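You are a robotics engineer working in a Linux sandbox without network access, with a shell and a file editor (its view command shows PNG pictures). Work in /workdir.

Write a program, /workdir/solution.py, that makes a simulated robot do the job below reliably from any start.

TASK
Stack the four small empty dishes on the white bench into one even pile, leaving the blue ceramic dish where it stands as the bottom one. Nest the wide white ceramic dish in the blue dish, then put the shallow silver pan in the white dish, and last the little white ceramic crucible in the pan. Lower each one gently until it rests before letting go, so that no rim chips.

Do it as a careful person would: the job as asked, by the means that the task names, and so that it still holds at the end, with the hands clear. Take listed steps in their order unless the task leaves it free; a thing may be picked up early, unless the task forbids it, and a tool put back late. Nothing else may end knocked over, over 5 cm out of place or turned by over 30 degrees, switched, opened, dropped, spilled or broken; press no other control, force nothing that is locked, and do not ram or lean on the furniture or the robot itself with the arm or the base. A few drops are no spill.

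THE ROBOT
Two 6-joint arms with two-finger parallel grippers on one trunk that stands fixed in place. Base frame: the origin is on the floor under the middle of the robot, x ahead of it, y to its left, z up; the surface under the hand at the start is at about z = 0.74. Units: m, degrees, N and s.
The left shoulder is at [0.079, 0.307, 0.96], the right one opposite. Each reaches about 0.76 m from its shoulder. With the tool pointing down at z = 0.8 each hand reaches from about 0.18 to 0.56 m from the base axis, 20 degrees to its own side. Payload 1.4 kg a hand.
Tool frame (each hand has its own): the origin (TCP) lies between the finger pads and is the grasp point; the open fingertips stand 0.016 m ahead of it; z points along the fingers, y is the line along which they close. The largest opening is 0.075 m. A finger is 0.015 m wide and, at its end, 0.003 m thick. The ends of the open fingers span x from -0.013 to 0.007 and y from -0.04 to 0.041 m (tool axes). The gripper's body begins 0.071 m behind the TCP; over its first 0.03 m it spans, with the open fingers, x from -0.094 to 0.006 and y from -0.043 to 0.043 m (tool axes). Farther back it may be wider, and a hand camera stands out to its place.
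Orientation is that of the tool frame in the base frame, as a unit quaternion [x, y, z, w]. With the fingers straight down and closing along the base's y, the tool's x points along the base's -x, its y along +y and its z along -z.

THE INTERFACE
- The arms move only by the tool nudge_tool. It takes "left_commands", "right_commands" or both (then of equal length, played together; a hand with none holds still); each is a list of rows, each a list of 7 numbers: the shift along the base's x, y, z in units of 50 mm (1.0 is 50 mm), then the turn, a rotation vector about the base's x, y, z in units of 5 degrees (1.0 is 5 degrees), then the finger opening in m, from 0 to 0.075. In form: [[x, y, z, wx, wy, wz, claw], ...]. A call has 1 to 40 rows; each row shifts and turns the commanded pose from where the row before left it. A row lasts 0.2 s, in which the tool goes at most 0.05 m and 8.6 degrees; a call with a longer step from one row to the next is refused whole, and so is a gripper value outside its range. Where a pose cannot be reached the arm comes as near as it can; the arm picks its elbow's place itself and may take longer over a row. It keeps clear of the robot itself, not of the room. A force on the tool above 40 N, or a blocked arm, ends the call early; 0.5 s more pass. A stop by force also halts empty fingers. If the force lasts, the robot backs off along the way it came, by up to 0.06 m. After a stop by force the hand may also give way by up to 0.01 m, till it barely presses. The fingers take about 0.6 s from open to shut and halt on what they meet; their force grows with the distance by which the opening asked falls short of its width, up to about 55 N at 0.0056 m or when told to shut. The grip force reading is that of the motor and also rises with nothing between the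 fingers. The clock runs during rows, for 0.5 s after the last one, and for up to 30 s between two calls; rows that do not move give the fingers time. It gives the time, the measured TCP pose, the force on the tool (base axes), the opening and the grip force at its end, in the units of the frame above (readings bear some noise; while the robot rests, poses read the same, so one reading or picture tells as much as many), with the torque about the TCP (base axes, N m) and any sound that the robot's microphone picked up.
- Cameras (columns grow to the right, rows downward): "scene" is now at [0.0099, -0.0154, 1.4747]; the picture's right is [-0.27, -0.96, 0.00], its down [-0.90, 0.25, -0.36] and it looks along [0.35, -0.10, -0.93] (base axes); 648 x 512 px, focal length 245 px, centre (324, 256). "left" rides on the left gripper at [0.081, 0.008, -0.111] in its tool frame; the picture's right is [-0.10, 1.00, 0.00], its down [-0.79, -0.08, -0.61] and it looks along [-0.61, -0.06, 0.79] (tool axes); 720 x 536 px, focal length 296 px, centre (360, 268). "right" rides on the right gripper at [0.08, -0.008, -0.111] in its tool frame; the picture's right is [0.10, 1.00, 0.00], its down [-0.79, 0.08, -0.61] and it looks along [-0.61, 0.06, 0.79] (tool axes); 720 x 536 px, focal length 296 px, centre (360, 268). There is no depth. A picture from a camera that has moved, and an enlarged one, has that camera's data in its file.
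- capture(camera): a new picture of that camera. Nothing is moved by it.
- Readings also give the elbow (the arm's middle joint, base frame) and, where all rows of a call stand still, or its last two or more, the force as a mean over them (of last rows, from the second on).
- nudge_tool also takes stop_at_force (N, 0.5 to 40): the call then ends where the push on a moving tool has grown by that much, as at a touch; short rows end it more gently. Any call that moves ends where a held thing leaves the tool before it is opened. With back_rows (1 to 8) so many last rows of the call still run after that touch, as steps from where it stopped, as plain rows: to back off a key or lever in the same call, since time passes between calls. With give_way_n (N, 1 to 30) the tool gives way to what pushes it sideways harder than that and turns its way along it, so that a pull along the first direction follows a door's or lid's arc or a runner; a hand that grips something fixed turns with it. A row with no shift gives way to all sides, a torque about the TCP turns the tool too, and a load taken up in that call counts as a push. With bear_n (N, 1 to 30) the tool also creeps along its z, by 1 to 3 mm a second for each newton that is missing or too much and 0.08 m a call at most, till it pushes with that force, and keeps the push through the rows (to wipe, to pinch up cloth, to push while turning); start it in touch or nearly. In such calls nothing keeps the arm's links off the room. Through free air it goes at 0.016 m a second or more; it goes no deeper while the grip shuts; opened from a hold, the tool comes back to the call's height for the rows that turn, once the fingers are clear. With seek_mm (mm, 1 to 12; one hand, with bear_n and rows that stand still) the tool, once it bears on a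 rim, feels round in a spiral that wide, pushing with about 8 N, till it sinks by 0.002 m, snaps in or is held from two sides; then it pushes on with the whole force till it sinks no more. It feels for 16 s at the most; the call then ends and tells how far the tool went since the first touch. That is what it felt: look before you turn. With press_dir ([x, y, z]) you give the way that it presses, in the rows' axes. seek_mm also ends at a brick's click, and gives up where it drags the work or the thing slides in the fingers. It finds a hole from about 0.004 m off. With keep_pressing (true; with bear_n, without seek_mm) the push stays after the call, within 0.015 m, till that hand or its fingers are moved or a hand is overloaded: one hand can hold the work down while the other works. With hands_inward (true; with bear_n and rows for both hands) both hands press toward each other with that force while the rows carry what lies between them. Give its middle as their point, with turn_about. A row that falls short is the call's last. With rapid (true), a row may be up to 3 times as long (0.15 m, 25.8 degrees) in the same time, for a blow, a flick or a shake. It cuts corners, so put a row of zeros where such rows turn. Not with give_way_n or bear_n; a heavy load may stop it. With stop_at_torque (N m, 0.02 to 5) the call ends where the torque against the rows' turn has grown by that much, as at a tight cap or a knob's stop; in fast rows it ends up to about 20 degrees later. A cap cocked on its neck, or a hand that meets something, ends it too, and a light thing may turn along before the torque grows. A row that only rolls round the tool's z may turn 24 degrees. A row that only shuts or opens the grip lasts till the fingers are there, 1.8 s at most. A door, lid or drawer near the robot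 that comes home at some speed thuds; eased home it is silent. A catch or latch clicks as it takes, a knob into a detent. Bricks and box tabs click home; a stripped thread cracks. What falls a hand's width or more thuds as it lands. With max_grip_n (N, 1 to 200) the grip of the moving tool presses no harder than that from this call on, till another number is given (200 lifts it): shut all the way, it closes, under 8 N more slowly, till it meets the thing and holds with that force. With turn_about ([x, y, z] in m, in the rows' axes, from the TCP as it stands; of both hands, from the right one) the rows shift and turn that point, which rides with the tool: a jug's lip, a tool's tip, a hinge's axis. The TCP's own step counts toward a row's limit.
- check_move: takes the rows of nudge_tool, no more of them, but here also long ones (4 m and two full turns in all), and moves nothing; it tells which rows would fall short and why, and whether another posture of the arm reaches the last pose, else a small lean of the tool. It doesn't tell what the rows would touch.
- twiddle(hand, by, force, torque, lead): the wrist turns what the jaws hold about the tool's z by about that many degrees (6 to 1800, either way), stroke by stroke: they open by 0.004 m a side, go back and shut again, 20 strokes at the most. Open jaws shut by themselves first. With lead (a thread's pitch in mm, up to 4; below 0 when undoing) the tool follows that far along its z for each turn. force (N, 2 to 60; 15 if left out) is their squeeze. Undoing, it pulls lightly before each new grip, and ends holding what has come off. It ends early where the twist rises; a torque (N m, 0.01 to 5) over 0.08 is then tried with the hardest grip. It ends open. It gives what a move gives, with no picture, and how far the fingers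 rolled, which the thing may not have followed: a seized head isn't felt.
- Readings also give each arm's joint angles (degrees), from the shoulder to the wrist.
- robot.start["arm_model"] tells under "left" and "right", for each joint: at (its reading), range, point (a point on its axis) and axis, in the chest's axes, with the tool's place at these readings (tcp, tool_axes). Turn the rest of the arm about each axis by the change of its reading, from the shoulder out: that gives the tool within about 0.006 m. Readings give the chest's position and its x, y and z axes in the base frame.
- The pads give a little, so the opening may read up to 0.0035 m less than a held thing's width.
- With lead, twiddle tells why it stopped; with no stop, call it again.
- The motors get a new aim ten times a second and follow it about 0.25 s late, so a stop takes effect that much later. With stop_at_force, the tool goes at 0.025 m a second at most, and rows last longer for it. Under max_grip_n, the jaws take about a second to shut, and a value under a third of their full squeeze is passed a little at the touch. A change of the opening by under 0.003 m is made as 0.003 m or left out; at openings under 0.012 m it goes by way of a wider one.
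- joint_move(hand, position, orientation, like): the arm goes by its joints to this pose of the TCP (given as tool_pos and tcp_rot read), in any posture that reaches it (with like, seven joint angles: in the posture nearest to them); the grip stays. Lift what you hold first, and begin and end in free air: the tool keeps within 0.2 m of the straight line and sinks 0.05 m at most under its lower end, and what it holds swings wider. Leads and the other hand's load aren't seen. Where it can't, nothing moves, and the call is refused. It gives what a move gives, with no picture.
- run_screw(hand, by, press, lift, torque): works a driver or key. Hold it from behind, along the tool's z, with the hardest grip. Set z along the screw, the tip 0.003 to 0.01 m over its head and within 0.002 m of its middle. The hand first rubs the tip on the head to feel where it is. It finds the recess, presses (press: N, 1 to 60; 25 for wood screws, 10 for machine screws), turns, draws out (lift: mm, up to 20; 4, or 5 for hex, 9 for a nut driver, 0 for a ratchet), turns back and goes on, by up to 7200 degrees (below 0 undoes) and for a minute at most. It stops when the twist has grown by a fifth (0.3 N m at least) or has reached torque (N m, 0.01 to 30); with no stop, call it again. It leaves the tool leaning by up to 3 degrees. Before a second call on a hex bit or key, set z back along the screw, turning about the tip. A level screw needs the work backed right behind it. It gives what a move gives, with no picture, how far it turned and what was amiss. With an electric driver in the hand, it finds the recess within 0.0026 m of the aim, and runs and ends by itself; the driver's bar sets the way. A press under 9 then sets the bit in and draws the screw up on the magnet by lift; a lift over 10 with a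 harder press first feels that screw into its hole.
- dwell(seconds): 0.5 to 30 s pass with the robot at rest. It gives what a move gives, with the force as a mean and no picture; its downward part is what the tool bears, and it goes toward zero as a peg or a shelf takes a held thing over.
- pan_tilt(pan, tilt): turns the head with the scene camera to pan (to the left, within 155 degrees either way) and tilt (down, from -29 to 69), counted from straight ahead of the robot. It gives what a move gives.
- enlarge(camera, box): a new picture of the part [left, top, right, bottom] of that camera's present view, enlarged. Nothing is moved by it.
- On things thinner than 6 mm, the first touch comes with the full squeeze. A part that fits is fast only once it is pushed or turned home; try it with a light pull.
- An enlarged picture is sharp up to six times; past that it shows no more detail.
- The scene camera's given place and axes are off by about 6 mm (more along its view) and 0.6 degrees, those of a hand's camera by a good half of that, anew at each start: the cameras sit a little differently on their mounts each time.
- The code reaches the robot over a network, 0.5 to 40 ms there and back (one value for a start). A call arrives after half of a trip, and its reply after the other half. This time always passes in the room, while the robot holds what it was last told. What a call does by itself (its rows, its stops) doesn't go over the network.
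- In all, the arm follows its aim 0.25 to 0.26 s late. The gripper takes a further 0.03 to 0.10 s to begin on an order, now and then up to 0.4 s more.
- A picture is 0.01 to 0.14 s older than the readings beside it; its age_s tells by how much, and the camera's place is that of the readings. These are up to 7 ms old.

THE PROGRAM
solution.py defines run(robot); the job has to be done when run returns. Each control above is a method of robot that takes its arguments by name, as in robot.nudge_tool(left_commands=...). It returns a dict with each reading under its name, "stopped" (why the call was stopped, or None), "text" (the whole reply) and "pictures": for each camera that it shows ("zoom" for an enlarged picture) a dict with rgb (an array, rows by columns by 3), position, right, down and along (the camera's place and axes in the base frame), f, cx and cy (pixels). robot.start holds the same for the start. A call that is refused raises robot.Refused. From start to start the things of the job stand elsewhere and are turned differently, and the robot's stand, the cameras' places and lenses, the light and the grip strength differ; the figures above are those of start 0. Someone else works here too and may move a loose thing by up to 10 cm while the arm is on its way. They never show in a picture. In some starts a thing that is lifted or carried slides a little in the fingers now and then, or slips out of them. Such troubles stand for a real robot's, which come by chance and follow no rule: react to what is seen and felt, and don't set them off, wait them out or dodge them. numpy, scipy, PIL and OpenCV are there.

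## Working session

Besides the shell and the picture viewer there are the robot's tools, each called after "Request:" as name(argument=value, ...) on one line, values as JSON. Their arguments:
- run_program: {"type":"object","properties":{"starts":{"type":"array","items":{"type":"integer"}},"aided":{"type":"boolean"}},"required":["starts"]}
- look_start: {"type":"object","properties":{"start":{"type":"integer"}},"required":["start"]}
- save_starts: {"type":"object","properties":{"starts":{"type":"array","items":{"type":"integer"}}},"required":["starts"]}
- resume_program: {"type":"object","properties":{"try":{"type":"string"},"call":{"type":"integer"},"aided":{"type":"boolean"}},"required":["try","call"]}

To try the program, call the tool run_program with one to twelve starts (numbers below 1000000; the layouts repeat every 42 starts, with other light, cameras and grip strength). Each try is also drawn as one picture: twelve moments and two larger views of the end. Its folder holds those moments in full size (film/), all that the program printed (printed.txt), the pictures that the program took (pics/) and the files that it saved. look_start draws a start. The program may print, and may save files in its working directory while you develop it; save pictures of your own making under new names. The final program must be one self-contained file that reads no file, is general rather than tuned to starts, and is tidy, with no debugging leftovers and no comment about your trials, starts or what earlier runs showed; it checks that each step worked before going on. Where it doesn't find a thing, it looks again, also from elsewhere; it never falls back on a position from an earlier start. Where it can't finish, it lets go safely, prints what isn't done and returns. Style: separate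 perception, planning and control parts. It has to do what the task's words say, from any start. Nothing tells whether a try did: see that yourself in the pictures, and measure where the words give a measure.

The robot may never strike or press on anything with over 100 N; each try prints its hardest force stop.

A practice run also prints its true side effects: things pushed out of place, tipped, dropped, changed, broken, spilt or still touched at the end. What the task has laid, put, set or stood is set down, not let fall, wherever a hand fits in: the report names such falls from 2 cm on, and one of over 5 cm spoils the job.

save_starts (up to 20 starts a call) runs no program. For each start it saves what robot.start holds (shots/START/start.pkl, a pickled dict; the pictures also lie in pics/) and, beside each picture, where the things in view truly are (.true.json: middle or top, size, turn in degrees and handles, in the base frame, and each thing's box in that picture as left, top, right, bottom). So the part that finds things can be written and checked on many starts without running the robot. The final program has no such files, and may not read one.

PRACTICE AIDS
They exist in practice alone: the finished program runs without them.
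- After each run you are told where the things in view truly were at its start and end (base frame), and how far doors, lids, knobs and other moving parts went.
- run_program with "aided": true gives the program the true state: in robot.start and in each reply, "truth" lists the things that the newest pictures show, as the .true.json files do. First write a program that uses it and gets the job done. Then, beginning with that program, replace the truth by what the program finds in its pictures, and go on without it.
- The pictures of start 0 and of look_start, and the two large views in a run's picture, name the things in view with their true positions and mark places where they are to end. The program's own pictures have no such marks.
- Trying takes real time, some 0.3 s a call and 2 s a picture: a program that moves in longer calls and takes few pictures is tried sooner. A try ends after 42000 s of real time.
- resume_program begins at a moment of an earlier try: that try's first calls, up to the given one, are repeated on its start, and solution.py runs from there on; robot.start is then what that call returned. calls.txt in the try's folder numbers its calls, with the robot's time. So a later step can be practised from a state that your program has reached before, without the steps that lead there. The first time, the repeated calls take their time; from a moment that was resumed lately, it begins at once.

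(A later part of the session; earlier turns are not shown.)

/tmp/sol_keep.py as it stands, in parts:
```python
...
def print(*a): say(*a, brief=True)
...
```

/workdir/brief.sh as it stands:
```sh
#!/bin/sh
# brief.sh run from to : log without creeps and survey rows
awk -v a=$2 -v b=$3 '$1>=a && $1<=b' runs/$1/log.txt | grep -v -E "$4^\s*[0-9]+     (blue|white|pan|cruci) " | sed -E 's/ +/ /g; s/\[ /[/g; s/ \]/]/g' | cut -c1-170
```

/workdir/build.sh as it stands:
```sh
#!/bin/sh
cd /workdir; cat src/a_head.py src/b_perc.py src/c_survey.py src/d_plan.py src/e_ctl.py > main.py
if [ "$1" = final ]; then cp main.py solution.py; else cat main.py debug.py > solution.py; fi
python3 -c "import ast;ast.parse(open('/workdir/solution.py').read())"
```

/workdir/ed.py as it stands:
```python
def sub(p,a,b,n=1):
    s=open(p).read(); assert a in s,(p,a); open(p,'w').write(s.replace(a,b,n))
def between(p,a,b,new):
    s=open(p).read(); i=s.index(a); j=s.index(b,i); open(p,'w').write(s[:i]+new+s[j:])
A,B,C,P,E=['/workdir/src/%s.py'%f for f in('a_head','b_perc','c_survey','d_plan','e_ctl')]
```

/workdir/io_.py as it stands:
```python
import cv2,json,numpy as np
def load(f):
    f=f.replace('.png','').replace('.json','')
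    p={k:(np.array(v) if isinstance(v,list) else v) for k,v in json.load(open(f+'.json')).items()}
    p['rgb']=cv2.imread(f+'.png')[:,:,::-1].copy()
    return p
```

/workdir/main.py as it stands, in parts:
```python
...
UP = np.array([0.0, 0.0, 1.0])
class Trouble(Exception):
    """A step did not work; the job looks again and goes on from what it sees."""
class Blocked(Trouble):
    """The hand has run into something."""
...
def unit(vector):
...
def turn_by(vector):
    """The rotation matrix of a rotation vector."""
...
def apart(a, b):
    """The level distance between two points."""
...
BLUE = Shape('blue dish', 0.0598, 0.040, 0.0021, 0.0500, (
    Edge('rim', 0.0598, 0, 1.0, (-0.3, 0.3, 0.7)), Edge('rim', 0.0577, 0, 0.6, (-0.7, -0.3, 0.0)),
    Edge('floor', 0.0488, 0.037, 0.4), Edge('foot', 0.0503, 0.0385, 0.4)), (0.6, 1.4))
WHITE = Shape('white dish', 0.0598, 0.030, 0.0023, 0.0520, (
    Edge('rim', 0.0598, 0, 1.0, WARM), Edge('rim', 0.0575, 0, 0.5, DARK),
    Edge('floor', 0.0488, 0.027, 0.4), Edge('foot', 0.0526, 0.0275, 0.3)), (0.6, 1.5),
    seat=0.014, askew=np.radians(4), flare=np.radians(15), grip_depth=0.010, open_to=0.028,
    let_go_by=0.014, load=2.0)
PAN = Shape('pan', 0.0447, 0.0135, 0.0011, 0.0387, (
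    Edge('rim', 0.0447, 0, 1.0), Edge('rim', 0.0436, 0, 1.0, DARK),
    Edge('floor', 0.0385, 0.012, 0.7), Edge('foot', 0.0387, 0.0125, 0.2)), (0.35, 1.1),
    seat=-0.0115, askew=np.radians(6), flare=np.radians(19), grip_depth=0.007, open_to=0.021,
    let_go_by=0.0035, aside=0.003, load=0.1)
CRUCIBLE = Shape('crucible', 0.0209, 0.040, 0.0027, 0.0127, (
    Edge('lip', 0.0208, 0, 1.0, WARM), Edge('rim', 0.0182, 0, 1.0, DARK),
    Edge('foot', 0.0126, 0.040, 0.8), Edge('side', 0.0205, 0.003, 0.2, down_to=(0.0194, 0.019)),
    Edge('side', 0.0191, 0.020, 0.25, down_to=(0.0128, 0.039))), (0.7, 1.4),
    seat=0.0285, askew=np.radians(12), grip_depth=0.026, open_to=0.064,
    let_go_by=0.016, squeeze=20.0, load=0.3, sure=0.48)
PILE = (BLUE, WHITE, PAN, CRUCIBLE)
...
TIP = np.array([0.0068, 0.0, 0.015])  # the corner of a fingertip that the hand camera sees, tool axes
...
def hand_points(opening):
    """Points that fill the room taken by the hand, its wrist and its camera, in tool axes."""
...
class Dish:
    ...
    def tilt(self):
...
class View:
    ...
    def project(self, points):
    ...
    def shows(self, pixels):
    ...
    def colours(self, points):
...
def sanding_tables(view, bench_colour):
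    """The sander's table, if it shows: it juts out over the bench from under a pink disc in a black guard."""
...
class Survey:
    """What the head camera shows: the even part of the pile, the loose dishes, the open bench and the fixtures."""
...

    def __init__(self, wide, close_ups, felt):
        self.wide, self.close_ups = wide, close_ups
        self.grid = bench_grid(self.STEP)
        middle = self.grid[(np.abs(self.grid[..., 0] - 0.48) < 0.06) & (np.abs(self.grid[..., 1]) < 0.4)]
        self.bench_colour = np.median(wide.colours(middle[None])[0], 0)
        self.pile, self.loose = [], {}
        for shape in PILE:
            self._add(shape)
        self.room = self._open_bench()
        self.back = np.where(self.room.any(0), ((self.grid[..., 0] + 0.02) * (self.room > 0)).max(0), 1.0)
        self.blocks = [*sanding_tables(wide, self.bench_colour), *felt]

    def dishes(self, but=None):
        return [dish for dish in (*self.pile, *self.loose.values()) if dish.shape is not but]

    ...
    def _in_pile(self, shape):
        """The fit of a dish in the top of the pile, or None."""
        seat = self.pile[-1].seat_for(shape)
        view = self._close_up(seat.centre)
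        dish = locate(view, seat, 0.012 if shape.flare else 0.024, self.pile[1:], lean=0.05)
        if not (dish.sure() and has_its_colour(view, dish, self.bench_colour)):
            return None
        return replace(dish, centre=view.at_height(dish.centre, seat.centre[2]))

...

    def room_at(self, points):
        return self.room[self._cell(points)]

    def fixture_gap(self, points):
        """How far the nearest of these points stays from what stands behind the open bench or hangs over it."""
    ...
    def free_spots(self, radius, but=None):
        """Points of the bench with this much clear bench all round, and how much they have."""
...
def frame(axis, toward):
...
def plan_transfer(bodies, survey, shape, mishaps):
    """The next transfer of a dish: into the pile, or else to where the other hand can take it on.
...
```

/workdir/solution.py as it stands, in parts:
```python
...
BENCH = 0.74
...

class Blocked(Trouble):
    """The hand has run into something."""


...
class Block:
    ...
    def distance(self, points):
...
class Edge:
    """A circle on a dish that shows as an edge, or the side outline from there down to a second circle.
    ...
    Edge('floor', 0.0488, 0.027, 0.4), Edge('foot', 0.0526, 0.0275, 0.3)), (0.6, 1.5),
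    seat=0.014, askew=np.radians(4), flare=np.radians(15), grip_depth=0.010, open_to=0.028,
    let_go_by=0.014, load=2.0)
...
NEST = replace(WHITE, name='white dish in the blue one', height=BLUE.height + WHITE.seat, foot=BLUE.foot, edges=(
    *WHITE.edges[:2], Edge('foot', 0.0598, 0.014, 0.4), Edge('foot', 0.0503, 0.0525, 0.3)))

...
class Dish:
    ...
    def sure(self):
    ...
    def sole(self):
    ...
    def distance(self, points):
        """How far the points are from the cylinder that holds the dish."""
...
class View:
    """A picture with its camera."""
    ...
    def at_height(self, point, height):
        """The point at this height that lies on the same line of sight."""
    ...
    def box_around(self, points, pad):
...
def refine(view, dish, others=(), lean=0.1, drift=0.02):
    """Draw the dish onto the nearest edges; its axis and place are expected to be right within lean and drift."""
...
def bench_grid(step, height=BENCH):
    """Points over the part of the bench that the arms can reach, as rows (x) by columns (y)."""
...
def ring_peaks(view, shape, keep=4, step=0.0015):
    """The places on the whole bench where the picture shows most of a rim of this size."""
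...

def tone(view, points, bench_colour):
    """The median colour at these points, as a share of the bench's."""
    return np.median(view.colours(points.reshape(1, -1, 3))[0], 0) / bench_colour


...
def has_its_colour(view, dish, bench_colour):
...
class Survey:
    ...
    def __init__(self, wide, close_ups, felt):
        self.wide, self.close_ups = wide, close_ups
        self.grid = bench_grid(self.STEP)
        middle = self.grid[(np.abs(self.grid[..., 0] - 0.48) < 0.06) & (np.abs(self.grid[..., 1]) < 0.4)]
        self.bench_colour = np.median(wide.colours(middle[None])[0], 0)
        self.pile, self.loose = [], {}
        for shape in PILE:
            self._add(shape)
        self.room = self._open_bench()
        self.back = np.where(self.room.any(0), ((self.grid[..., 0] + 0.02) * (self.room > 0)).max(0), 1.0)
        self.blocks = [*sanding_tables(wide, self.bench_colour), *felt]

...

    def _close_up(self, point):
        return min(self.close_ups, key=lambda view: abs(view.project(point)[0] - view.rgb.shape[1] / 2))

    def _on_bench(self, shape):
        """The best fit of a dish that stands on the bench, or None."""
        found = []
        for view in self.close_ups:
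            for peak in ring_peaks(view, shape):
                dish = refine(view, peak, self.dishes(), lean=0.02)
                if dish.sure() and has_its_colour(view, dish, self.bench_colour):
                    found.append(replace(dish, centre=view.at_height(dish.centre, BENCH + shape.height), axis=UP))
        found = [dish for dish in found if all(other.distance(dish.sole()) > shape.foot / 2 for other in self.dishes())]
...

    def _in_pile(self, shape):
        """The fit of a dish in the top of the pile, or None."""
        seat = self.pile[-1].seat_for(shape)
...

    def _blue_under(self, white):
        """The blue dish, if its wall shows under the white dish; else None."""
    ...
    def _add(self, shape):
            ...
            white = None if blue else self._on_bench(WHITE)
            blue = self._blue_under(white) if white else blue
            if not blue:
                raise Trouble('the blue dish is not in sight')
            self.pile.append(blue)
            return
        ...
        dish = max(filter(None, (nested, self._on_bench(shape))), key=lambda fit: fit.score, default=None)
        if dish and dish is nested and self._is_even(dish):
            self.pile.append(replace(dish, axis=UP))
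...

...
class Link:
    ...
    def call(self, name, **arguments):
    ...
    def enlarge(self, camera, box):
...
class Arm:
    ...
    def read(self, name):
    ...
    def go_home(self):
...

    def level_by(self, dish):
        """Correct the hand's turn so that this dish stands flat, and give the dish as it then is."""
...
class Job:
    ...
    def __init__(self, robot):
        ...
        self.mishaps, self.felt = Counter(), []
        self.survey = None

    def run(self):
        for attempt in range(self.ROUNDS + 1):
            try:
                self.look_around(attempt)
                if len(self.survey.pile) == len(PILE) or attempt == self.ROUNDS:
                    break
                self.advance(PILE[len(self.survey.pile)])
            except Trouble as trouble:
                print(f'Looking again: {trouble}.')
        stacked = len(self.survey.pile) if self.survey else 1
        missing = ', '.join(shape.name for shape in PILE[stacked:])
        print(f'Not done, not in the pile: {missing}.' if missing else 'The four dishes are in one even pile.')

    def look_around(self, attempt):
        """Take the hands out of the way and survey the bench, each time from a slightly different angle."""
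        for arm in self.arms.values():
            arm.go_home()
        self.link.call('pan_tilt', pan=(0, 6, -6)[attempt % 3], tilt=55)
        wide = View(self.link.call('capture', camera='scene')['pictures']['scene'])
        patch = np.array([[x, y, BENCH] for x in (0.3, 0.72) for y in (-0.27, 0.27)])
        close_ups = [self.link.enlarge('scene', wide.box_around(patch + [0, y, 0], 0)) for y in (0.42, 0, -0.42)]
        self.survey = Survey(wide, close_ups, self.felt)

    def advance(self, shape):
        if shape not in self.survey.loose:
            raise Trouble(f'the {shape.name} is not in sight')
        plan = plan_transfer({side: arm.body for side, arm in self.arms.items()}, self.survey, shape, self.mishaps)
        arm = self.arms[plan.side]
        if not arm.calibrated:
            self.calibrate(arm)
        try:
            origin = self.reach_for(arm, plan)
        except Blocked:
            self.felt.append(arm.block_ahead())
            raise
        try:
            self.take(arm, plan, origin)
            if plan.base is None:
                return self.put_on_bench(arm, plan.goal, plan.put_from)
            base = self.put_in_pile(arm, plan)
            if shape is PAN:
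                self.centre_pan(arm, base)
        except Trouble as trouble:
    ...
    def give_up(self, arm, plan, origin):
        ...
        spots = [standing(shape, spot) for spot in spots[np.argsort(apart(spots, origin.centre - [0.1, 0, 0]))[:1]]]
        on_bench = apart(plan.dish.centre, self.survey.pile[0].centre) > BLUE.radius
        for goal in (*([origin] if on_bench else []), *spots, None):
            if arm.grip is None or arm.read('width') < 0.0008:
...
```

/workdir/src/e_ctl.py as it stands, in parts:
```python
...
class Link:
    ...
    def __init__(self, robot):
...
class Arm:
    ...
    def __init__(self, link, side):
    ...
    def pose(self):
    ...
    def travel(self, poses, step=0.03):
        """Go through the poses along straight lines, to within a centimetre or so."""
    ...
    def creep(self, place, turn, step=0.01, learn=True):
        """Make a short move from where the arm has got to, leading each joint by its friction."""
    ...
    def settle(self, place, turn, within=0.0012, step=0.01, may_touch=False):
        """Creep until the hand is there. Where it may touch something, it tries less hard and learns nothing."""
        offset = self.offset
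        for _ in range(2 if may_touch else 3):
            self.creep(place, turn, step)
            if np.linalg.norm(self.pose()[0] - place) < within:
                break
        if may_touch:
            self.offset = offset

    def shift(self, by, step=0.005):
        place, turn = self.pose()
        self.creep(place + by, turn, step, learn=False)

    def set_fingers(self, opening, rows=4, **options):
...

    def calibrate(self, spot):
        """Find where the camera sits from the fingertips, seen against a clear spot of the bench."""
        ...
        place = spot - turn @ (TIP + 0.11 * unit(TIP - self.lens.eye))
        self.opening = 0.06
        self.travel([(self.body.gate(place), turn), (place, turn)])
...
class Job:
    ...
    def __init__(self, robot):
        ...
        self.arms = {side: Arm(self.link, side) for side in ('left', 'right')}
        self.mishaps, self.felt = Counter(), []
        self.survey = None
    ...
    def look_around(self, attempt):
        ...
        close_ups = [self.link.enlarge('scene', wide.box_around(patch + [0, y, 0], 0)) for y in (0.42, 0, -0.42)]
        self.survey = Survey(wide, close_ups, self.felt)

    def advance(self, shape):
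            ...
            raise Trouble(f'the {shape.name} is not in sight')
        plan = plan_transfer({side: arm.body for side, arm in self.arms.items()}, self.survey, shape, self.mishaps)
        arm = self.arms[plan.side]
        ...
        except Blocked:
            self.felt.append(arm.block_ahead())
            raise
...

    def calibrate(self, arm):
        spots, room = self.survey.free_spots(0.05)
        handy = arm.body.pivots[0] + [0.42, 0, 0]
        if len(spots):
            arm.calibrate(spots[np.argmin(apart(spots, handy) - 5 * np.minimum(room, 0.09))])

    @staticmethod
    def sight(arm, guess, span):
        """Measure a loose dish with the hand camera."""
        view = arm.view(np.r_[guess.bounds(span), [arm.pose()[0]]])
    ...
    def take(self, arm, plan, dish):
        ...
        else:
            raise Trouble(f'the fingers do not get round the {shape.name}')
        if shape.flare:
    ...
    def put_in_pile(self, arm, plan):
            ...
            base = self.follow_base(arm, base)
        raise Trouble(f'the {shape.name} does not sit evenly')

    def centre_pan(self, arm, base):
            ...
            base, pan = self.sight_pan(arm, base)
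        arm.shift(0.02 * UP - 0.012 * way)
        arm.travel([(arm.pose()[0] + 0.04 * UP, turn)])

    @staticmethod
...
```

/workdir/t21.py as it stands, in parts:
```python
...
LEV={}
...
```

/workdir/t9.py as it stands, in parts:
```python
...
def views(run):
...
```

View /workdir/v/m.png

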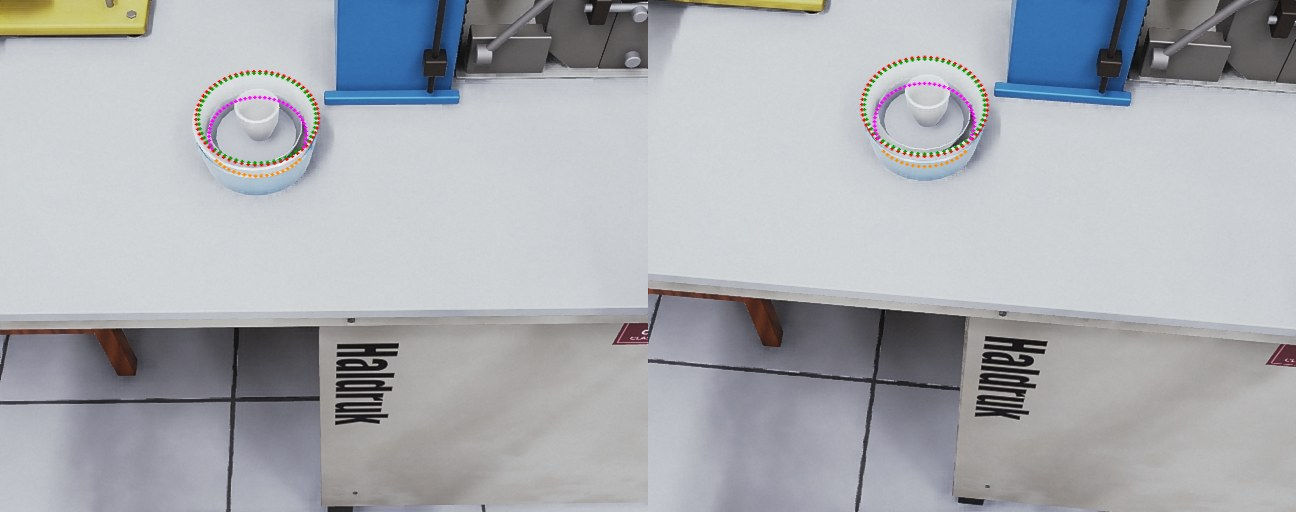

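```bash
cd /workdir && grep PLAN runs/022_start20/log.txt; python3 - <<'E'
import pickle,re,numpy as np
from scipy.spatial.transform import Rotation as R
np.set_printoptions(precision=3,suppress=True)
L=pickle.load(open('/workdir/runs/022_start20/log.pkl','rb'))
for e in L:
    if e['kind']=='call' and e['n'] in (131,132,135,137,138,145,146,147,154,156):
        g=lambda k: np.array(eval(re.search('right_'+k+r': (.*)',e['text'])[1]))
        F,T=g('ft_force'),g('ft_torque'); M=R.from_quat(g('tcp_rot')).as_matrix()
        print(e['n'],g('tool_pos'),'z',M[:,2],'F',F,'T',T,'r',np.cross(F,T)/(F@F))
E
python3 - <<'E'
import cv2
a=cv2.imread('/workdir/v/fx/8.png'); b=cv2.imread('/workdir/v/fx/9.png'); c=cv2.imread('/workdir/v/fx/3.png')
import numpy as np
cv2.imwrite('/workdir/v/m.png',np.hstack([cv2.resize(c,(678,536)),cv2.rotate(b,cv2.ROTATE_180)]))
E
```

```text
  7 PLAN white dish right 0.97 [  0. -15.] [ 12. -12.] 
 55 PLAN pan right 0.99 [ 0. 19.] [ 0. 12.] 
110 PLAN crucible right 0.80 [-28.   0.] [24. 24.] 
192 PLAN crucible right 0.75 [-28.   0.] [ 24. -36.] 
131 [ 0.576 -0.286  0.822] z [ 0.413  0.14  -0.9  ] F [-12.    0.9   6.3] T [-0.21 -1.55 -0.11] r [ 0.052 -0.014  0.102]
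132 [ 0.576 -0.286  0.821] z [ 0.413  0.14  -0.9  ] F [-11.6   0.9   9.9] T [-0.28 -1.76 -0.14] r [ 0.074 -0.019  0.089]
135 [ 0.576 -0.286  0.821] z [ 0.412  0.143 -0.9  ] F [-13.2   1.3  10.1] T [-0.27 -1.79 -0.12] r [ 0.064 -0.016  0.086]
137 [ 0.577 -0.285  0.821] z [ 0.415  0.145 -0.898] F [-18.9   1.    7.5] T [-0.36 -1.72 -0.03] r [ 0.031 -0.008  0.079]
138 [ 0.577 -0.285  0.821] z [ 0.413  0.145 -0.899] F [-14.    1.    9.7] T [-0.38 -1.9  -0.09] r [ 0.063 -0.017  0.093]
145 [ 0.577 -0.287  0.82 ] z [ 0.419  0.144 -0.896] F [-8.1  1.8 10.2] T [-0.29 -2.2  -0.17] r [ 0.128 -0.025  0.106]
146 [ 0.577 -0.286  0.82 ] z [ 0.422  0.145 -0.895] F [-10.9   2.1  10.5] T [-0.33 -2.25 -0.1 ] r [ 0.1   -0.02   0.108]
147 [ 0.577 -0.286  0.82 ] z [ 0.425  0.145 -0.894] F [-10.2   1.3  10.6] T [-0.33 -2.47 -0.12] r [ 0.119 -0.022  0.117]
154 [ 0.576 -0.288  0.82 ] z [ 0.42   0.141 -0.897] F [-10.3   1.6   9.4] T [-0.26 -1.8  -0.07] r [ 0.085 -0.016  0.096]
156 [ 0.576 -0.288  0.819] z [ 0.423  0.143 -0.895] F [-15.8   1.9   9.9] T [-0.32 -2.14 -0.11] r [ 0.06  -0.014  0.098]
```

View /workdir/v/m.png

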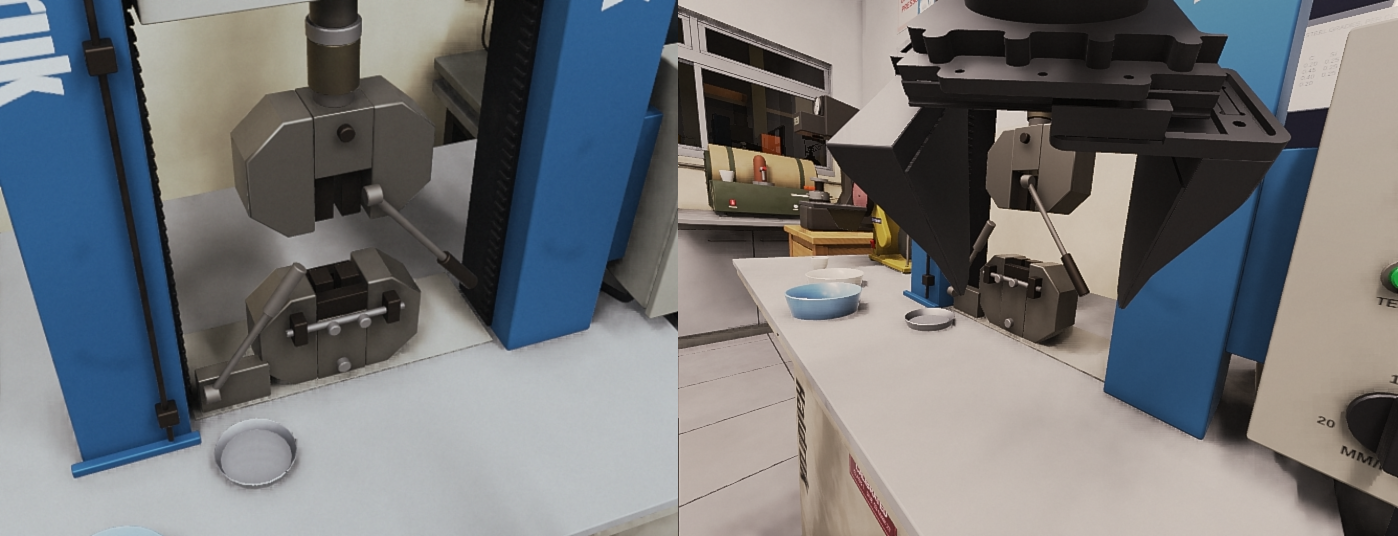

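```bash
cd /workdir && cat > t24.py <<'E'
from t21 import *
ims=[]
for run in sys.argv[1:]:
    n,w,cs=list(views(run))[-2]
    S=Survey(w,cs,[]); g=S.grid
    img=np.zeros(g.shape,np.uint8)
    for v in cs:
        m=v.shows(v.project(g)); img[m]=v.colours(g)[m]
    img[S.room>0]=img[S.room>0]*np.array([.8,1,.8])
    for j,b in enumerate(S.back):
        i=int((b-.26)/.002)
        if i<len(img): img[i,j]=(255,0,0)
    L=LEV[int(run.split('start')[1])%42]
    if L is not None:
        for dy in(-.708,-.912): cv2.circle(img,(int((L[1]+dy+.8)/.002),int((L[0]-.043-.26)/.002)),5,(255,0,255),1)
    ims.append(img[::-1,::-1,::-1][:220])
ims+= [ims[0]*0]*(-len(ims)%2)
cv2.imwrite('v/m.png',np.vstack([np.hstack(ims[i:i+2]) for i in range(0,len(ims),2)]))
E
python3 t24.py 022_start20 022_start1 022_start2 022_start33 022_start26 022_start36 020_start16 020_start13 020_start25 020_start40
```

```text
(no output)
```

View /workdir/v/m.png

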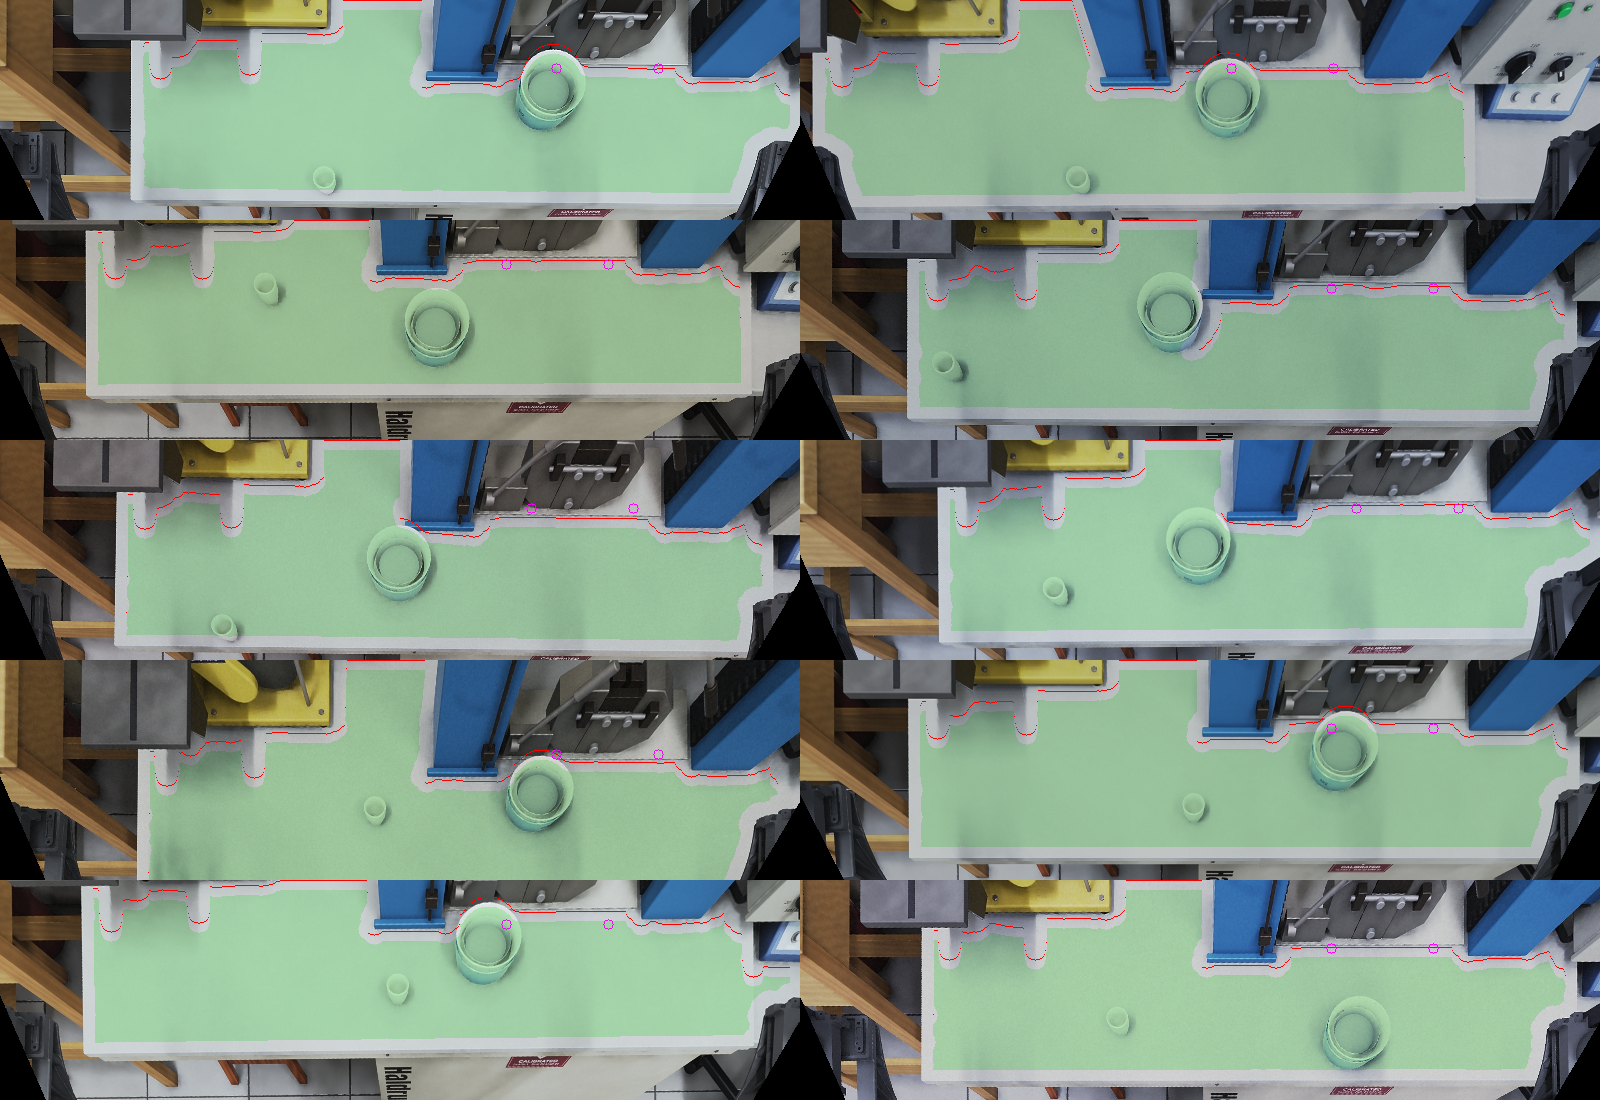

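```bash
cd /workdir && python3 - <<'E'
from ed import *
sub(C,"def __init__(self, wide, close_ups, felt):","def __init__(self, wide, close_ups):")
between(C,"        self.back = np.where(","\n    def dishes",'''        self.back = self._back_line()
        self.blocks = sanding_tables(wide, self.bench_colour)
''')
sub(C,'''    def room_at(self''','''    def _back_line(self):
        """For each column of the grid, where fixtures begin; notches from shadows and bays behind dishes left out."""
        back = np.where(self.room.any(0), ((self.grid[..., 0] + 0.012) * (self.room > 0)).max(0), 1.0)
        return ndimage.grey_opening(ndimage.grey_closing(back, int(0.08 / self.STEP)), int(0.16 / self.STEP))

    def room_at(self''')
sub(C,"0.012 if shape.flare else 0.024","0.012 if shape is PAN else 0.024")
sub(E,"Survey(wide, close_ups, self.felt)","Survey(wide, close_ups)")
sub(E,"self.mishaps, self.felt = Counter(), []","self.mishaps = Counter()\n        self.felt = {shape: [] for shape in PILE}  # what the hand has run into at work on each dish")
sub(E,"self.felt.append(arm","self.felt[shape].append(arm",2)
sub(E,"        plan = plan_transfer({side","        self.survey.blocks += self.felt[shape]\n        plan = plan_transfer({side")
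between(E,'''        offset = self.offset
        for _ in range(2 if may_touch''','    def shift(self','''        offset = self.offset
        for attempt in range(2 if may_touch else 3):
            self.creep(place, turn, step)
            miss = np.linalg.norm(self.pose()[0] - place)
            if miss < within or (attempt and miss > 0.015):
                break
        if may_touch or miss > 0.015:
            self.offset = offset
        if miss > 0.015:
            raise Blocked(f'something holds up the {self.side} hand')

''')
between(E,"    def calibrate(self, spot):","        self.opening = 0.06",'''    def pose_before(self, spot):
        """A pose in which the camera sees the fingertips against this spot."""
        out = unit((spot - self.body.pivots[0]) * [1, 1, 0])
        turn = frame(UP, out) @ turn_by(np.radians([0, -15, 0])) @ self.DOWN
        return spot - turn @ (TIP + 0.11 * unit(TIP - self.lens.eye)), turn

    def calibrate(self, spot):
        """Find where the camera sits from the fingertips, seen against a clear spot of the bench."""
        place, turn = self.pose_before(spot)
''')
between(E,"    def calibrate(self, arm):","    @staticmethod\n    def sight(",'''    def calibrate(self, arm):
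        spots, room = self.survey.free_spots(0.05)
        gaps = [self.survey.fixture_gap(place + hand_points(0.06) @ turn.T)
                for place, turn in map(arm.pose_before, spots)]
        stretch = apart(spots, arm.body.pivots[0] + [0.42, 0, 0])
        if len(spots):
            arm.calibrate(spots[np.argmin(stretch - 5 * np.minimum(room, 0.09) - 20 * np.minimum(gaps, 0.045))])

''')
sub(E,"raise Trouble(f'the fingers do not get round","raise Blocked(f'the fingers do not get round")
sub(E,"raise Trouble(f'the {shape.name} does not sit evenly')","raise Blocked(f'the {shape.name} does not go down into its seat')")
sub(E,'''        arm.shift(0.02 * UP - 0.012 * way)
        arm.travel([(arm.pose()[0] + 0.04 * UP, turn)])
''','''        arm.shift(0.02 * UP - 0.012 * way)
''')
E
./build.sh
cat > t25.py <<'E'
# surveys on saved pictures against the logged truth
from t9 import *
import pickle,os
from multiprocessing import Pool
N={'rinsing dish':BLUE,'etching dish':WHITE,'weighing pan':PAN,'crucible':CRUCIBLE}
def one(run):
    L=pickle.load(open(f'runs/{run}/log.pkl','rb')); out=[]
    ns=[e['n']+4 for e in L if e['kind']=='call' and e['name']=='pan_tilt']
    for k,(n,w,cs) in enumerate(views(run)):
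        T=next((e['truth'] for e in L if e['kind']=='locate' and e['n']==ns[k]),None)
        if not T or not T['crucible']: continue
        T={N[a]:np.array(b['centre']) for a,b in T.items()}; true=1
        while true<4 and apart(T[PILE[true]],T[BLUE])<.012: true+=1
        try: S=Survey(w,cs)
        except Trouble as e: out.append(f'{run} {n} {e}'); continue
        bad=len(S.pile)!=true or len(S.dishes())!=4 or any(apart(d.centre,T[d.shape])>.03 for d in S.dishes())
        out.append((bad,f"{run} {n} pile {len(S.pile)}/{true} "+' '.join(f'{d.shape.name[:3]} {d.score:.2f} e{apart(d.centre,T[d.shape])*1000:.0f} t{np.degrees(d.tilt()):.0f}' for d in S.dishes()),[(d.shape.name,d.score) for d in S.pile[1:]]))
    return out
if __name__=='__main__':
    runs=[r for r in sorted(os.listdir('runs')) if r[:3] in sys.argv[1].split(',')]
    res=sum(Pool(2).map(one,runs,1),[])
    for r in res:
        if isinstance(r,str) or r[0]: print(r if isinstance(r,str) else r[1])
    print(len(res),'surveys')
    for s in PILE[1:]: print(s.name,np.sort([v for r in res if not isinstance(r,str) for a,v in r[2] if a==s.name])[:8])
E
OMP_NUM_THREADS=1 python3 t25.py 018,019,020,022
```

```text
018_start3 470 pile 3/3 blu 0.00 e1 t0 whi 0.67 e1 t0 pan 0.46 e3 t0
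172 surveys
white dish [0.53 0.55 0.55 0.55 0.56 0.56 0.56 0.56]
pan [0.46 0.49 0.5  0.51 0.51 0.51 0.51 0.52]
crucible [0.65 0.65 0.65 0.65 0.67 0.67 0.68 0.68]
```

```bash
cd /workdir && ./brief.sh 022_start2 13 32 'xxx|'; echo; ./brief.sh 022_start2 33 100 'creep|fit|follow|travel|'
```

```text
 13 travel lead [-0.1 0.8 -0.7 0.3 -0.3 -0.5] q [27 43 78 44 94 -75] off [0. 0. 0. 0. 0. 0.]
 14 fit white 0.61 [579.2 106.5 772.4] moved [-2.5 -6.3 2.4] tilt [-0.5 1.5] T[578. 110. 755.] foot 0.74 tilt 0
 15 creep z 801.5 err [-0.9 1.7 -1.7] [0. 0.1 0.1] F [4.1, -2.2, 1.2] w 0.0279
 16 fit white 0.54 [577.8 106.2 771.6] moved [-0.6 -2.4 0.2] tilt [-0.1 -0.1] T[578. 110. 755.] foot 0.74 tilt 0
 17 creep z 778.6 err [-1.7 0.6 -0.1] [-0. 0.1 0.1] F [-4.1, 2.8, 0.7] w 0.0279
 18 fit white 0.50 [577.3 105.2 771.7] moved [-0.4 -1. 0.2] tilt [-0.2 0.] T[578. 110. 755.] foot 0.74 tilt 0
 19 creep z 777.9 err [0.3 0.9 1.6] [0.2 -0.3 -0.1] F [-2.7, 1.7, 0.3] w 0.012
 20 fingers (0.0, 7) 0.0023 56.9
 21 creep z 801.2 err [1. -0.3 -1.9] [0.2 -0.2 -0.1] F [1.3, 0.0, -2.7] w 0.0023
 22 fit white 0.52 [579.8 107.1 794.8] moved [1.5 2.4 0.1] tilt [-0.5 0.6] T[580. 111. 777.] foot 0.761 tilt 1
 23 STOP stopped in row 5 (left hand): the held thing left the tool; the commanded pose is now the measured one
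 24 creep z 869.2 err [-9. 3.9 -11.6] [1.3 2.8 0.] F [1.0, 0.0, -2.4] w 0.0
 24 Looking again: the left arm stopped: stopped in row 5 (left hand): the held thing left the tool; the commanded pose is now the measured one.
 26 travel lead [0. 0. 0. 0. 0. 0.] q [-42 -7 110 79 88 -43] off [0. 0. 0. 0. 0. 0.]
 31 fit white 0.60 [530.9 -66.5 779.9] moved [-0.2 0.2 -14.1] tilt [0.8 -0.4] T[563. 95. 755.] foot 0.74 tilt 0
 31 SURVEY pile 1
 31 PLAN white dish left 0.56 [0. 15.] [-12. -36.] 

 41 fingers (0.0, 7) 0.0029 57.4
 45 held [-5.3 54.9 20.7] [-0.3 15.2] level [2.1 0.5 0.] rel [-4.8 -7.5 59.9] true [-4. -7. 60.]
 49 held [-5.3 54.9 20.7] [-0.3 15.2] level [2.1 0.4 0.] rel [-1.9 -2.1 51.1] true [-2. -2. 51.]
 53 held [-5.3 54.9 20.7] [-0.3 15.2] level [2. 0.4 0.] rel [-1.4 0.3 37.2] true [-1. 0. 38.]
 56 held [-5.3 54.9 20.7] [-0.3 15.2] level [1.9 0.4 0.] rel [1.8 -0.7 28.9] true [2. -1. 28.]
 59 held [-5.3 54.9 20.7] [-0.3 15.2] level [1.8 0.4 0.] rel [-0.4 1.2 24.] true [0. 1. 24.]
 63 held [-5.3 54.9 20.7] [-0.3 15.2] level [1.8 0.4 0.] rel [0.7 -0.5 19.6] true [1. 0. 20.]
 67 held [-5.3 54.9 20.7] [-0.3 15.2] level [1.7 0.4 0.] rel [0.6 -0.4 25.6] true [1. -1. 25.]
 73 held [-5.3 55. 19.4] [0.7 14.1] level [1.6 0.2 0.] rel [1.5 -1.4 24.1] true [2. -2. 24.]
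 77 held [-5.4 54.8 20.4] [0.5 15.3] level [1.6 0.1 0.] rel [-1. 1.7 25.7] true [-2. 2. 26.]
 82 held [-5.4 54.8 20.4] [0.5 15.3] level [1.5 0.1 0.] rel [-0.2 0.4 18.] true [0. 0. 17.]
 86 held [-5.4 54.8 20.4] [0.5 15.3] level [1.5 0.1 0.] rel [-1. 0.9 25.4] true [-1. 1. 24.]
 93 held [-5.4 54.8 20.4] [0.5 15.3] level [1.5 0.1 0.] rel [-0.2 0.3 17.6] true [0. 0. 17.]
 93 RELEASE white dish T[534. -73. 782.] foot 0.766 tilt 0
 95 fingers (0.0169, 5) 0.0168 0.1
```

```bash
cd /workdir && ./brief.sh 022_start2 56 96 'follow|travel|' | cut -c1-135; grep -h "RELEASE white" runs/02*/log.txt runs/019*/log.txt| awk '{print $1,$(NF-2)}' | tr '\n' ';'
```

```text
 56 fit white 0.54 [528.2 -76.1 812.5] moved [0. -0.1 -0.1] tilt [-0.3 0.1] T[529. -71. 793.] foot 0.778 tilt 0
 56 fit blue 0.66 [526.4 -75.3 784.1] moved [0.4 -0.9 0.9] tilt [0.1 -0.1] T[527. -70. 760.] foot 0.74 tilt 0
 56 held [-5.3 54.9 20.7] [-0.3 15.2] level [1.9 0.4 0.] rel [1.8 -0.7 28.9] true [2. -1. 28.]
 57 creep z 814.2 err [-2.2 1.8 -2.2] [0.5 0.5 0.1] F [-0.7, 0.7, 0.4] w 0.0029
 58 creep z 813.8 err [-1.1 1.1 -2.6] [0.3 0.2 0.1] F [4.1, -3.6, -1.6] w 0.0029
 59 fit white 0.51 [525.4 -74.2 807.8] moved [-0. 0. -0.1] tilt [0.3 -0.4] T[527. -69. 789.] foot 0.773 tilt 1
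 59 fit blue 0.61 [525.6 -75.1 784.5] moved [-0.8 0.3 0.7] tilt [0.1 -0.1] T[527. -70. 760.] foot 0.74 tilt 0
 59 held [-5.3 54.9 20.7] [-0.3 15.2] level [1.8 0.4 0.] rel [-0.4 1.2 24.] true [0. 1. 24.]
 60 creep z 808.7 err [0.6 0.3 -1.8] [0.1 0.2 0.1] F [-3.9, 3.5, -0.7] w 0.0029
 61 creep z 809.1 err [1.1 -1. 2.6] [-0. -0.1 0.2] F [2.9, -2.9, -1.2] w 0.0029
 62 creep z 809.1 err [1.3 -1. 4.1] [-0.1 -0.2 0.2] F [3.7, -3.1, -0.8] w 0.0029
 63 fit white 0.53 [527.2 -76.3 803.7] moved [-0. 0. -0.1] tilt [-0.1 0.] T[529. -70. 785.] foot 0.769 tilt 0
 63 fit blue 0.63 [526.7 -75.8 783.8] moved [0.9 -0.4 -0.1] tilt [-0.1 -0.2] T[528. -70. 760.] foot 0.74 tilt 0
 63 held [-5.3 54.9 20.7] [-0.3 15.2] level [1.8 0.4 0.] rel [0.7 -0.5 19.6] true [1. 0. 20.]
 64 creep z 815.9 err [1.4 -0.9 -1.2] [0. 0. 0.] F [-1.3, 2.1, -3.9] w 0.0029
 65 creep z 815.4 err [1.5 -0.6 -1.4] [-0. -0. 0.2] F [5.3, -5.5, -3.0] w 0.0029
 66 creep z 815.5 err [1. -1.1 -1.3] [-0. -0. 0.] F [1.9, -2.2, -4.4] w 0.0029
 67 fit white 0.53 [527.2 -76.6 809.8] moved [0. -0. -0.1] tilt [0.1 -0.1] T[529. -71. 790.] foot 0.774 tilt 0
 67 fit blue 0.65 [526.6 -76.1 784.4] moved [-0. -0.3 0.3] tilt [0. -0.] T[528. -70. 760.] foot 0.74 tilt 0
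 67 held [-5.3 54.9 20.7] [-0.3 15.2] level [1.7 0.4 0.] rel [0.6 -0.4 25.6] true [1. -1. 25.]
 68 creep z 816.0 err [2. -2.2 5.] [-0.5 -0.5 0.1] F [4.8, -4.0, -2.8] w 0.0029
 69 creep z 812.8 err [2.5 -2.9 5.8] [-0.6 -0.7 0.1] F [-4.1, 6.4, 2.0] w 0.0029
 70 creep z 811.5 err [4.3 -3.3 6.] [-0.7 -0.9 0.1] F [-2.1, 1.4, 1.0] w 0.0029
 71 creep z 810.1 err [5.6 -5. 6.1] [-1. -1.5 0.2] F [3.4, -3.3, 0.7] w 0.0029
 72 creep z 809.6 err [8.1 -4.4 7.1] [-1.1 -1.7 0.3] F [0.1, -0.2, 0.5] w 0.0029
 73 fit white 0.54 [533.6 -79.2 807.3] moved [-0.2 0.1 1.3] tilt [-2. 2.5] T[535. -75. 789.] foot 0.77 tilt 3
 73 fit blue 0.64 [532. -77.8 783.2] moved [5.4 -1.6 -1.2] tilt [0.2 -0.1] T[533. -73. 760.] foot 0.74 tilt 0
 73 held [-5.3 55. 19.4] [0.7 14.1] level [1.6 0.2 0.] rel [1.5 -1.4 24.1] true [2. -2. 24.]
 74 creep z 817.0 err [0. -1.3 -0.6] [-0.2 0.3 -0.] F [-3.9, 3.8, -3.2] w 0.0029
 75 creep z 819.1 err [1.1 -0.2 3.1] [-0.4 -0. 0.4] F [-1.8, 1.7, -1.2] w 0.0029
 76 creep z 816.1 err [0.4 -1.4 0.1] [-0.1 -0. -0.] F [0.6, -0.1, 0.2] w 0.0029
 77 fit white 0.53 [530.8 -77.8 809.6] moved [-0. -0.1 -1.] tilt [0.8 -0.8] T[532. -72. 791.] foot 0.774 tilt 1
 77 fit blue 0.63 [531.7 -79.5 783.9] moved [-0.4 -1.6 0.4] tilt [0.2 0.] T[534. -74. 760.] foot 0.74 tilt 0
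 77 held [-5.4 54.8 20.4] [0.5 15.3] level [1.6 0.1 0.] rel [-1. 1.7 25.7] true [-2. 2. 26.]
 78 creep z 809.8 err [2.3 -0.9 -0.5] [0.2 -0.2 -0.3] F [6.2, -5.1, -1.4] w 0.0029
 79 creep z 806.8 err [1.8 -1.3 0.5] [-0.2 -0.4 0.] F [1.7, -0.6, -2.8] w 0.0029
 80 creep z 806.9 err [2.1 -1.1 2.1] [-0.2 -0.5 0.1] F [5.7, -4.2, -1.3] w 0.0029
 81 creep z 806.8 err [1.9 -1.4 3.5] [-0.4 -0.5 0.2] F [5.9, -3.9, -1.9] w 0.0029
 82 fit white 0.52 [532.1 -79.2 801.9] moved [-0. -0.1 -0.3] tilt [-0.4 0.3] T[534. -73. 782.] foot 0.766 tilt 0
 82 fit blue 0.55 [531.9 -78.6 786.3] moved [0.1 0.8 2.4] tilt [0.2 0.] T[534. -73. 760.] foot 0.74 tilt 0
 82 held [-5.4 54.8 20.4] [0.5 15.3] level [1.5 0.1 0.] rel [-0.2 0.4 18.] true [0. 0. 17.]
 83 creep z 812.3 err [0.3 -0.7 -2.5] [0.2 0.1 0.2] F [0.4, -0.6, -5.4] w 0.0029
 84 creep z 812.5 err [1.2 0.8 -4.] [0.2 -0. 0.4] F [-1.3, 0.4, -4.1] w 0.0029
 85 creep z 814.7 err [1.7 0.7 -1.8] [-0.1 -0. 0.4] F [7.0, -7.3, -3.5] w 0.0029
 86 fit white 0.52 [532.6 -77.1 809.] moved [0.1 -0.2 -0.4] tilt [0.1 -0.] T[533. -72. 789.] foot 0.773 tilt 1
 86 fit blue 0.64 [533.4 -77.4 785.1] moved [1. 2.1 0.9] tilt [0.1 0.] T[534. -73. 760.] foot 0.74 tilt 0
 86 held [-5.4 54.8 20.4] [0.5 15.3] level [1.5 0.1 0.] rel [-1. 0.9 25.4] true [-1. 1. 24.]
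 87 creep z 810.0 err [0.6 -0.3 -0.4] [-0.1 -0. 0.4] F [1.0, -1.9, 0.0] w 0.0029
 88 creep z 809.4 err [1.5 -1. 3.] [-0.1 -0.2 0.4] F [1.0, -1.4, -0.5] w 0.0029
 89 creep z 807.0 err [0.9 -1.1 2.1] [-0.2 -0.2 0.4] F [5.1, -4.8, -0.8] w 0.0029
 90 creep z 805.8 err [1.1 -0.6 2.4] [-0.2 -0.2 0.4] F [-1.6, 0.9, 0.1] w 0.0029
 91 creep z 806.5 err [2.1 -1.3 4.6] [-0.4 -0.5 0.4] F [4.9, -5.5, -0.5] w 0.0029
 92 creep z 805.6 err [2.9 -2. 5.2] [-0.7 -0.6 0.4] F [-5.5, 3.8, 0.2] w 0.0029
 93 fit white 0.51 [533.3 -76.7 800.6] moved [0.1 -0.2 -0.6] tilt [-0.5 0.5] T[534. -73. 782.] foot 0.766 tilt 0
 93 fit blue 0.55 [533.1 -76.1 785.] moved [-0.4 1.7 0.9] tilt [0.1 0.] T[534. -73. 760.] foot 0.74 tilt 0
 93 held [-5.4 54.8 20.4] [0.5 15.3] level [1.5 0.1 0.] rel [-0.2 0.3 17.6] true [0. 0. 17.]
 93 RELEASE white dish T[534. -73. 782.] foot 0.766 tilt 0
 95 fingers (0.0169, 5) 0.0168 0.1
 96 creep z 836.1 err [-1. 0.5 -2.9] [0.4 0.5 -0.1] F [5.4, -5.3, -0.8] w 0.0168
38 0.763;46 0.766;38 0.763;40 0.763;40 0.764;37 0.765;39 0.766;47 0.766;38 0.74;81 0.765;42 0.763;42 0.764;44 0.766;39 0.766;38 0.766;93 0.766;46 0.765;42 0.765;42 0.762;53 0.765;37 0.766;38 0.766;41 0.763;38 0.763;38 0.762;41 0.765;44 0.766;41 0.763;47 0.763;
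```

```bash
cd /workdir && python3 - <<'E'
from ed import *
sub(A,"seat=0.014, askew","seat=0.0155, askew")
sub(A,"Edge('foot', 0.0598, 0.014, 0.4), Edge('foot', 0.0503, 0.0525, 0.3)","Edge('foot', 0.0598, 0.0155, 0.4), Edge('foot', 0.0503, 0.054, 0.3)")
# per-camera bench colour, hand views
sub(C,'''def tone(view''','''def colour_of_bench(view):
    grid = bench_grid(0.004)
    middle = (np.abs(grid[..., 0] - 0.48) < 0.06) & (np.abs(grid[..., 1]) < 0.4) & view.shows(view.project(grid))
    return np.median(view.colours(grid)[middle], 0)


def tone(view''')
between(C,"    def __init__(self, wide, close_ups):","        self.pile, self.loose = [], {}",'''    def __init__(self, wide, close_ups, hand_views=()):
        self.wide, self.close_ups, self.hand_views = wide, close_ups, hand_views
        self.grid, self.bench_colour = bench_grid(self.STEP), colour_of_bench(wide)
''')
between(C,"    def _on_bench(self","    def _in_pile",'''    def _on_bench(self, shape, by_hand=False):
        """The best fit of a dish that stands on the bench, or None."""
        found = []
        for view in self.hand_views if by_hand else self.close_ups:
            bench_colour = colour_of_bench(view) if by_hand else self.bench_colour
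            for peak in ring_peaks(view, shape):
                dish = refine(view, peak, self.dishes(), lean=0.1 if by_hand else 0.02)
                if dish.sure() and has_its_colour(view, dish, bench_colour):
                    found.append(replace(dish, centre=view.at_height(dish.centre, BENCH + shape.height), axis=UP))
        found = [dish for dish in found if all(other.distance(dish.sole()) > shape.foot / 2 for other in self.dishes())]
        return max(found, key=lambda dish: dish.score, default=None)

''')
sub(C,"            blue = self._blue_under(white) if white else blue\n","            blue = blue or (white and self._blue_under(white)) or self._on_bench(BLUE, by_hand=True)\n")
sub(C,"        if dish and dish is nested and","        dish = dish or self._on_bench(shape, by_hand=True)\n        if dish and dish is nested and")
sub(C,'''                raise Trouble('the blue dish is not in sight')''','''                raise Unseen('the blue dish is not in sight')''')
sub(A,'''class Blocked(Trouble):''','''class Unseen(Trouble):
    """The head camera does not show a dish."""


class Blocked(Trouble):''')
between(E,"    def run(self):","        self.survey.blocks +=",'''    def run(self):
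        search = False
        for attempt in range(self.ROUNDS + 1):
            try:
                self.look_around(attempt, search)
                if len(self.survey.pile) == len(PILE) or attempt == self.ROUNDS:
                    break
                self.advance(PILE[len(self.survey.pile)])
                search = False
            except Trouble as trouble:
                print(f'Looking again: {trouble}.')
                search = isinstance(trouble, Unseen)
        stacked = len(self.survey.pile) if self.survey else 1
        missing = ', '.join(shape.name for shape in PILE[stacked:])
        print(f'Not done, not in the pile: {missing}.' if missing else 'The four dishes are in one even pile.')

    def look_around(self, attempt, search):
        """Take the hands out of the way and survey the bench; a search uses wider head turns and the hand cameras."""
        hand_views = []
        for arm in self.arms.values():
            arm.go_home()
            if search:
                hand_views.append(arm.look_over_bench((0.15, 0.35)[attempt % 2]))
                arm.go_home()
        self.link.call('pan_tilt', pan=(0, 1, -1)[attempt % 3] * (15 if search else 6), tilt=48 if search else 55)
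        wide = View(self.link.call('capture', camera='scene')['pictures']['scene'])
        patch = np.array([[x, y, BENCH] for x in (0.3, 0.72) for y in (-0.27, 0.27)])
        close_ups = [self.link.enlarge('scene', wide.box_around(patch + [0, y, 0], 0)) for y in (0.42, 0, -0.42)]
        self.survey = Survey(wide, close_ups, hand_views)

    def advance(self, shape):
        """Take the next dish into the pile, or hand it over by way of the bench."""
        doubted, self.placed = shape in self.placed, ()
        if doubted or shape not in self.survey.loose:
            raise Unseen(f'the {shape.name} does not show {"in the pile" if doubted else "anywhere"}')
        if self.survey.over_pile(self.survey.loose[shape]) and len(self.survey.dishes()) < len(PILE):
            raise Unseen(f'another dish may lie in the {shape.name}')
''')
sub(E,'''            if shape is PAN:
                self.centre_pan''','''            self.placed = PILE[:PILE.index(shape) + 1]
            if shape is PAN:
                self.centre_pan''')
sub(E,"        self.survey = None\n","        self.placed = ()  # the dishes that the next survey should show in the pile\n        self.survey = None\n")
sub(E,'''        on_bench = apart(plan.dish.centre, self.survey.pile[0].centre) > BLUE.radius
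        for goal in (*([origin] if on_bench else []), *spots, None):''','''        for goal in (*([] if self.survey.over_pile(plan.dish) else [origin]), *spots, None):''')
sub(C,'''    def _close_up(self''','''    def over_pile(self, dish):
        return apart(dish.centre, self.pile[0].centre) < BLUE.radius

    def _close_up(self''')
sub(E,'''    def level_by(self''','''    def look_over_bench(self, aside):
        """A picture of this hand's half of the bench from high over its front edge."""
        self.opening = 0.02
        place = np.array([0.32, np.sign(self.home[1]) * aside, BENCH + 0.22])
        self.travel([(place, turn_by(np.radians([0, -10, 0])) @ self.DOWN)])
        return self.view(np.array([[x, place[1] + y, BENCH] for x in (0.3, 0.7) for y in (-0.35, 0.35)]))

    def level_by(self''')
E
./build.sh; python3 - <<'E'
# test variant: the head never finds the crucible or the pan on the bench
s=open('/workdir/solution.py').read()
s+='''
_ob = Survey._on_bench
Survey._on_bench = lambda self, shape, by_hand=False: None if shape in (PAN, CRUCIBLE) and not by_hand else _ob(self, shape, by_hand)
'''
open('/workdir/solution.py','w').write(s)
E
```

```text
(no output)
```

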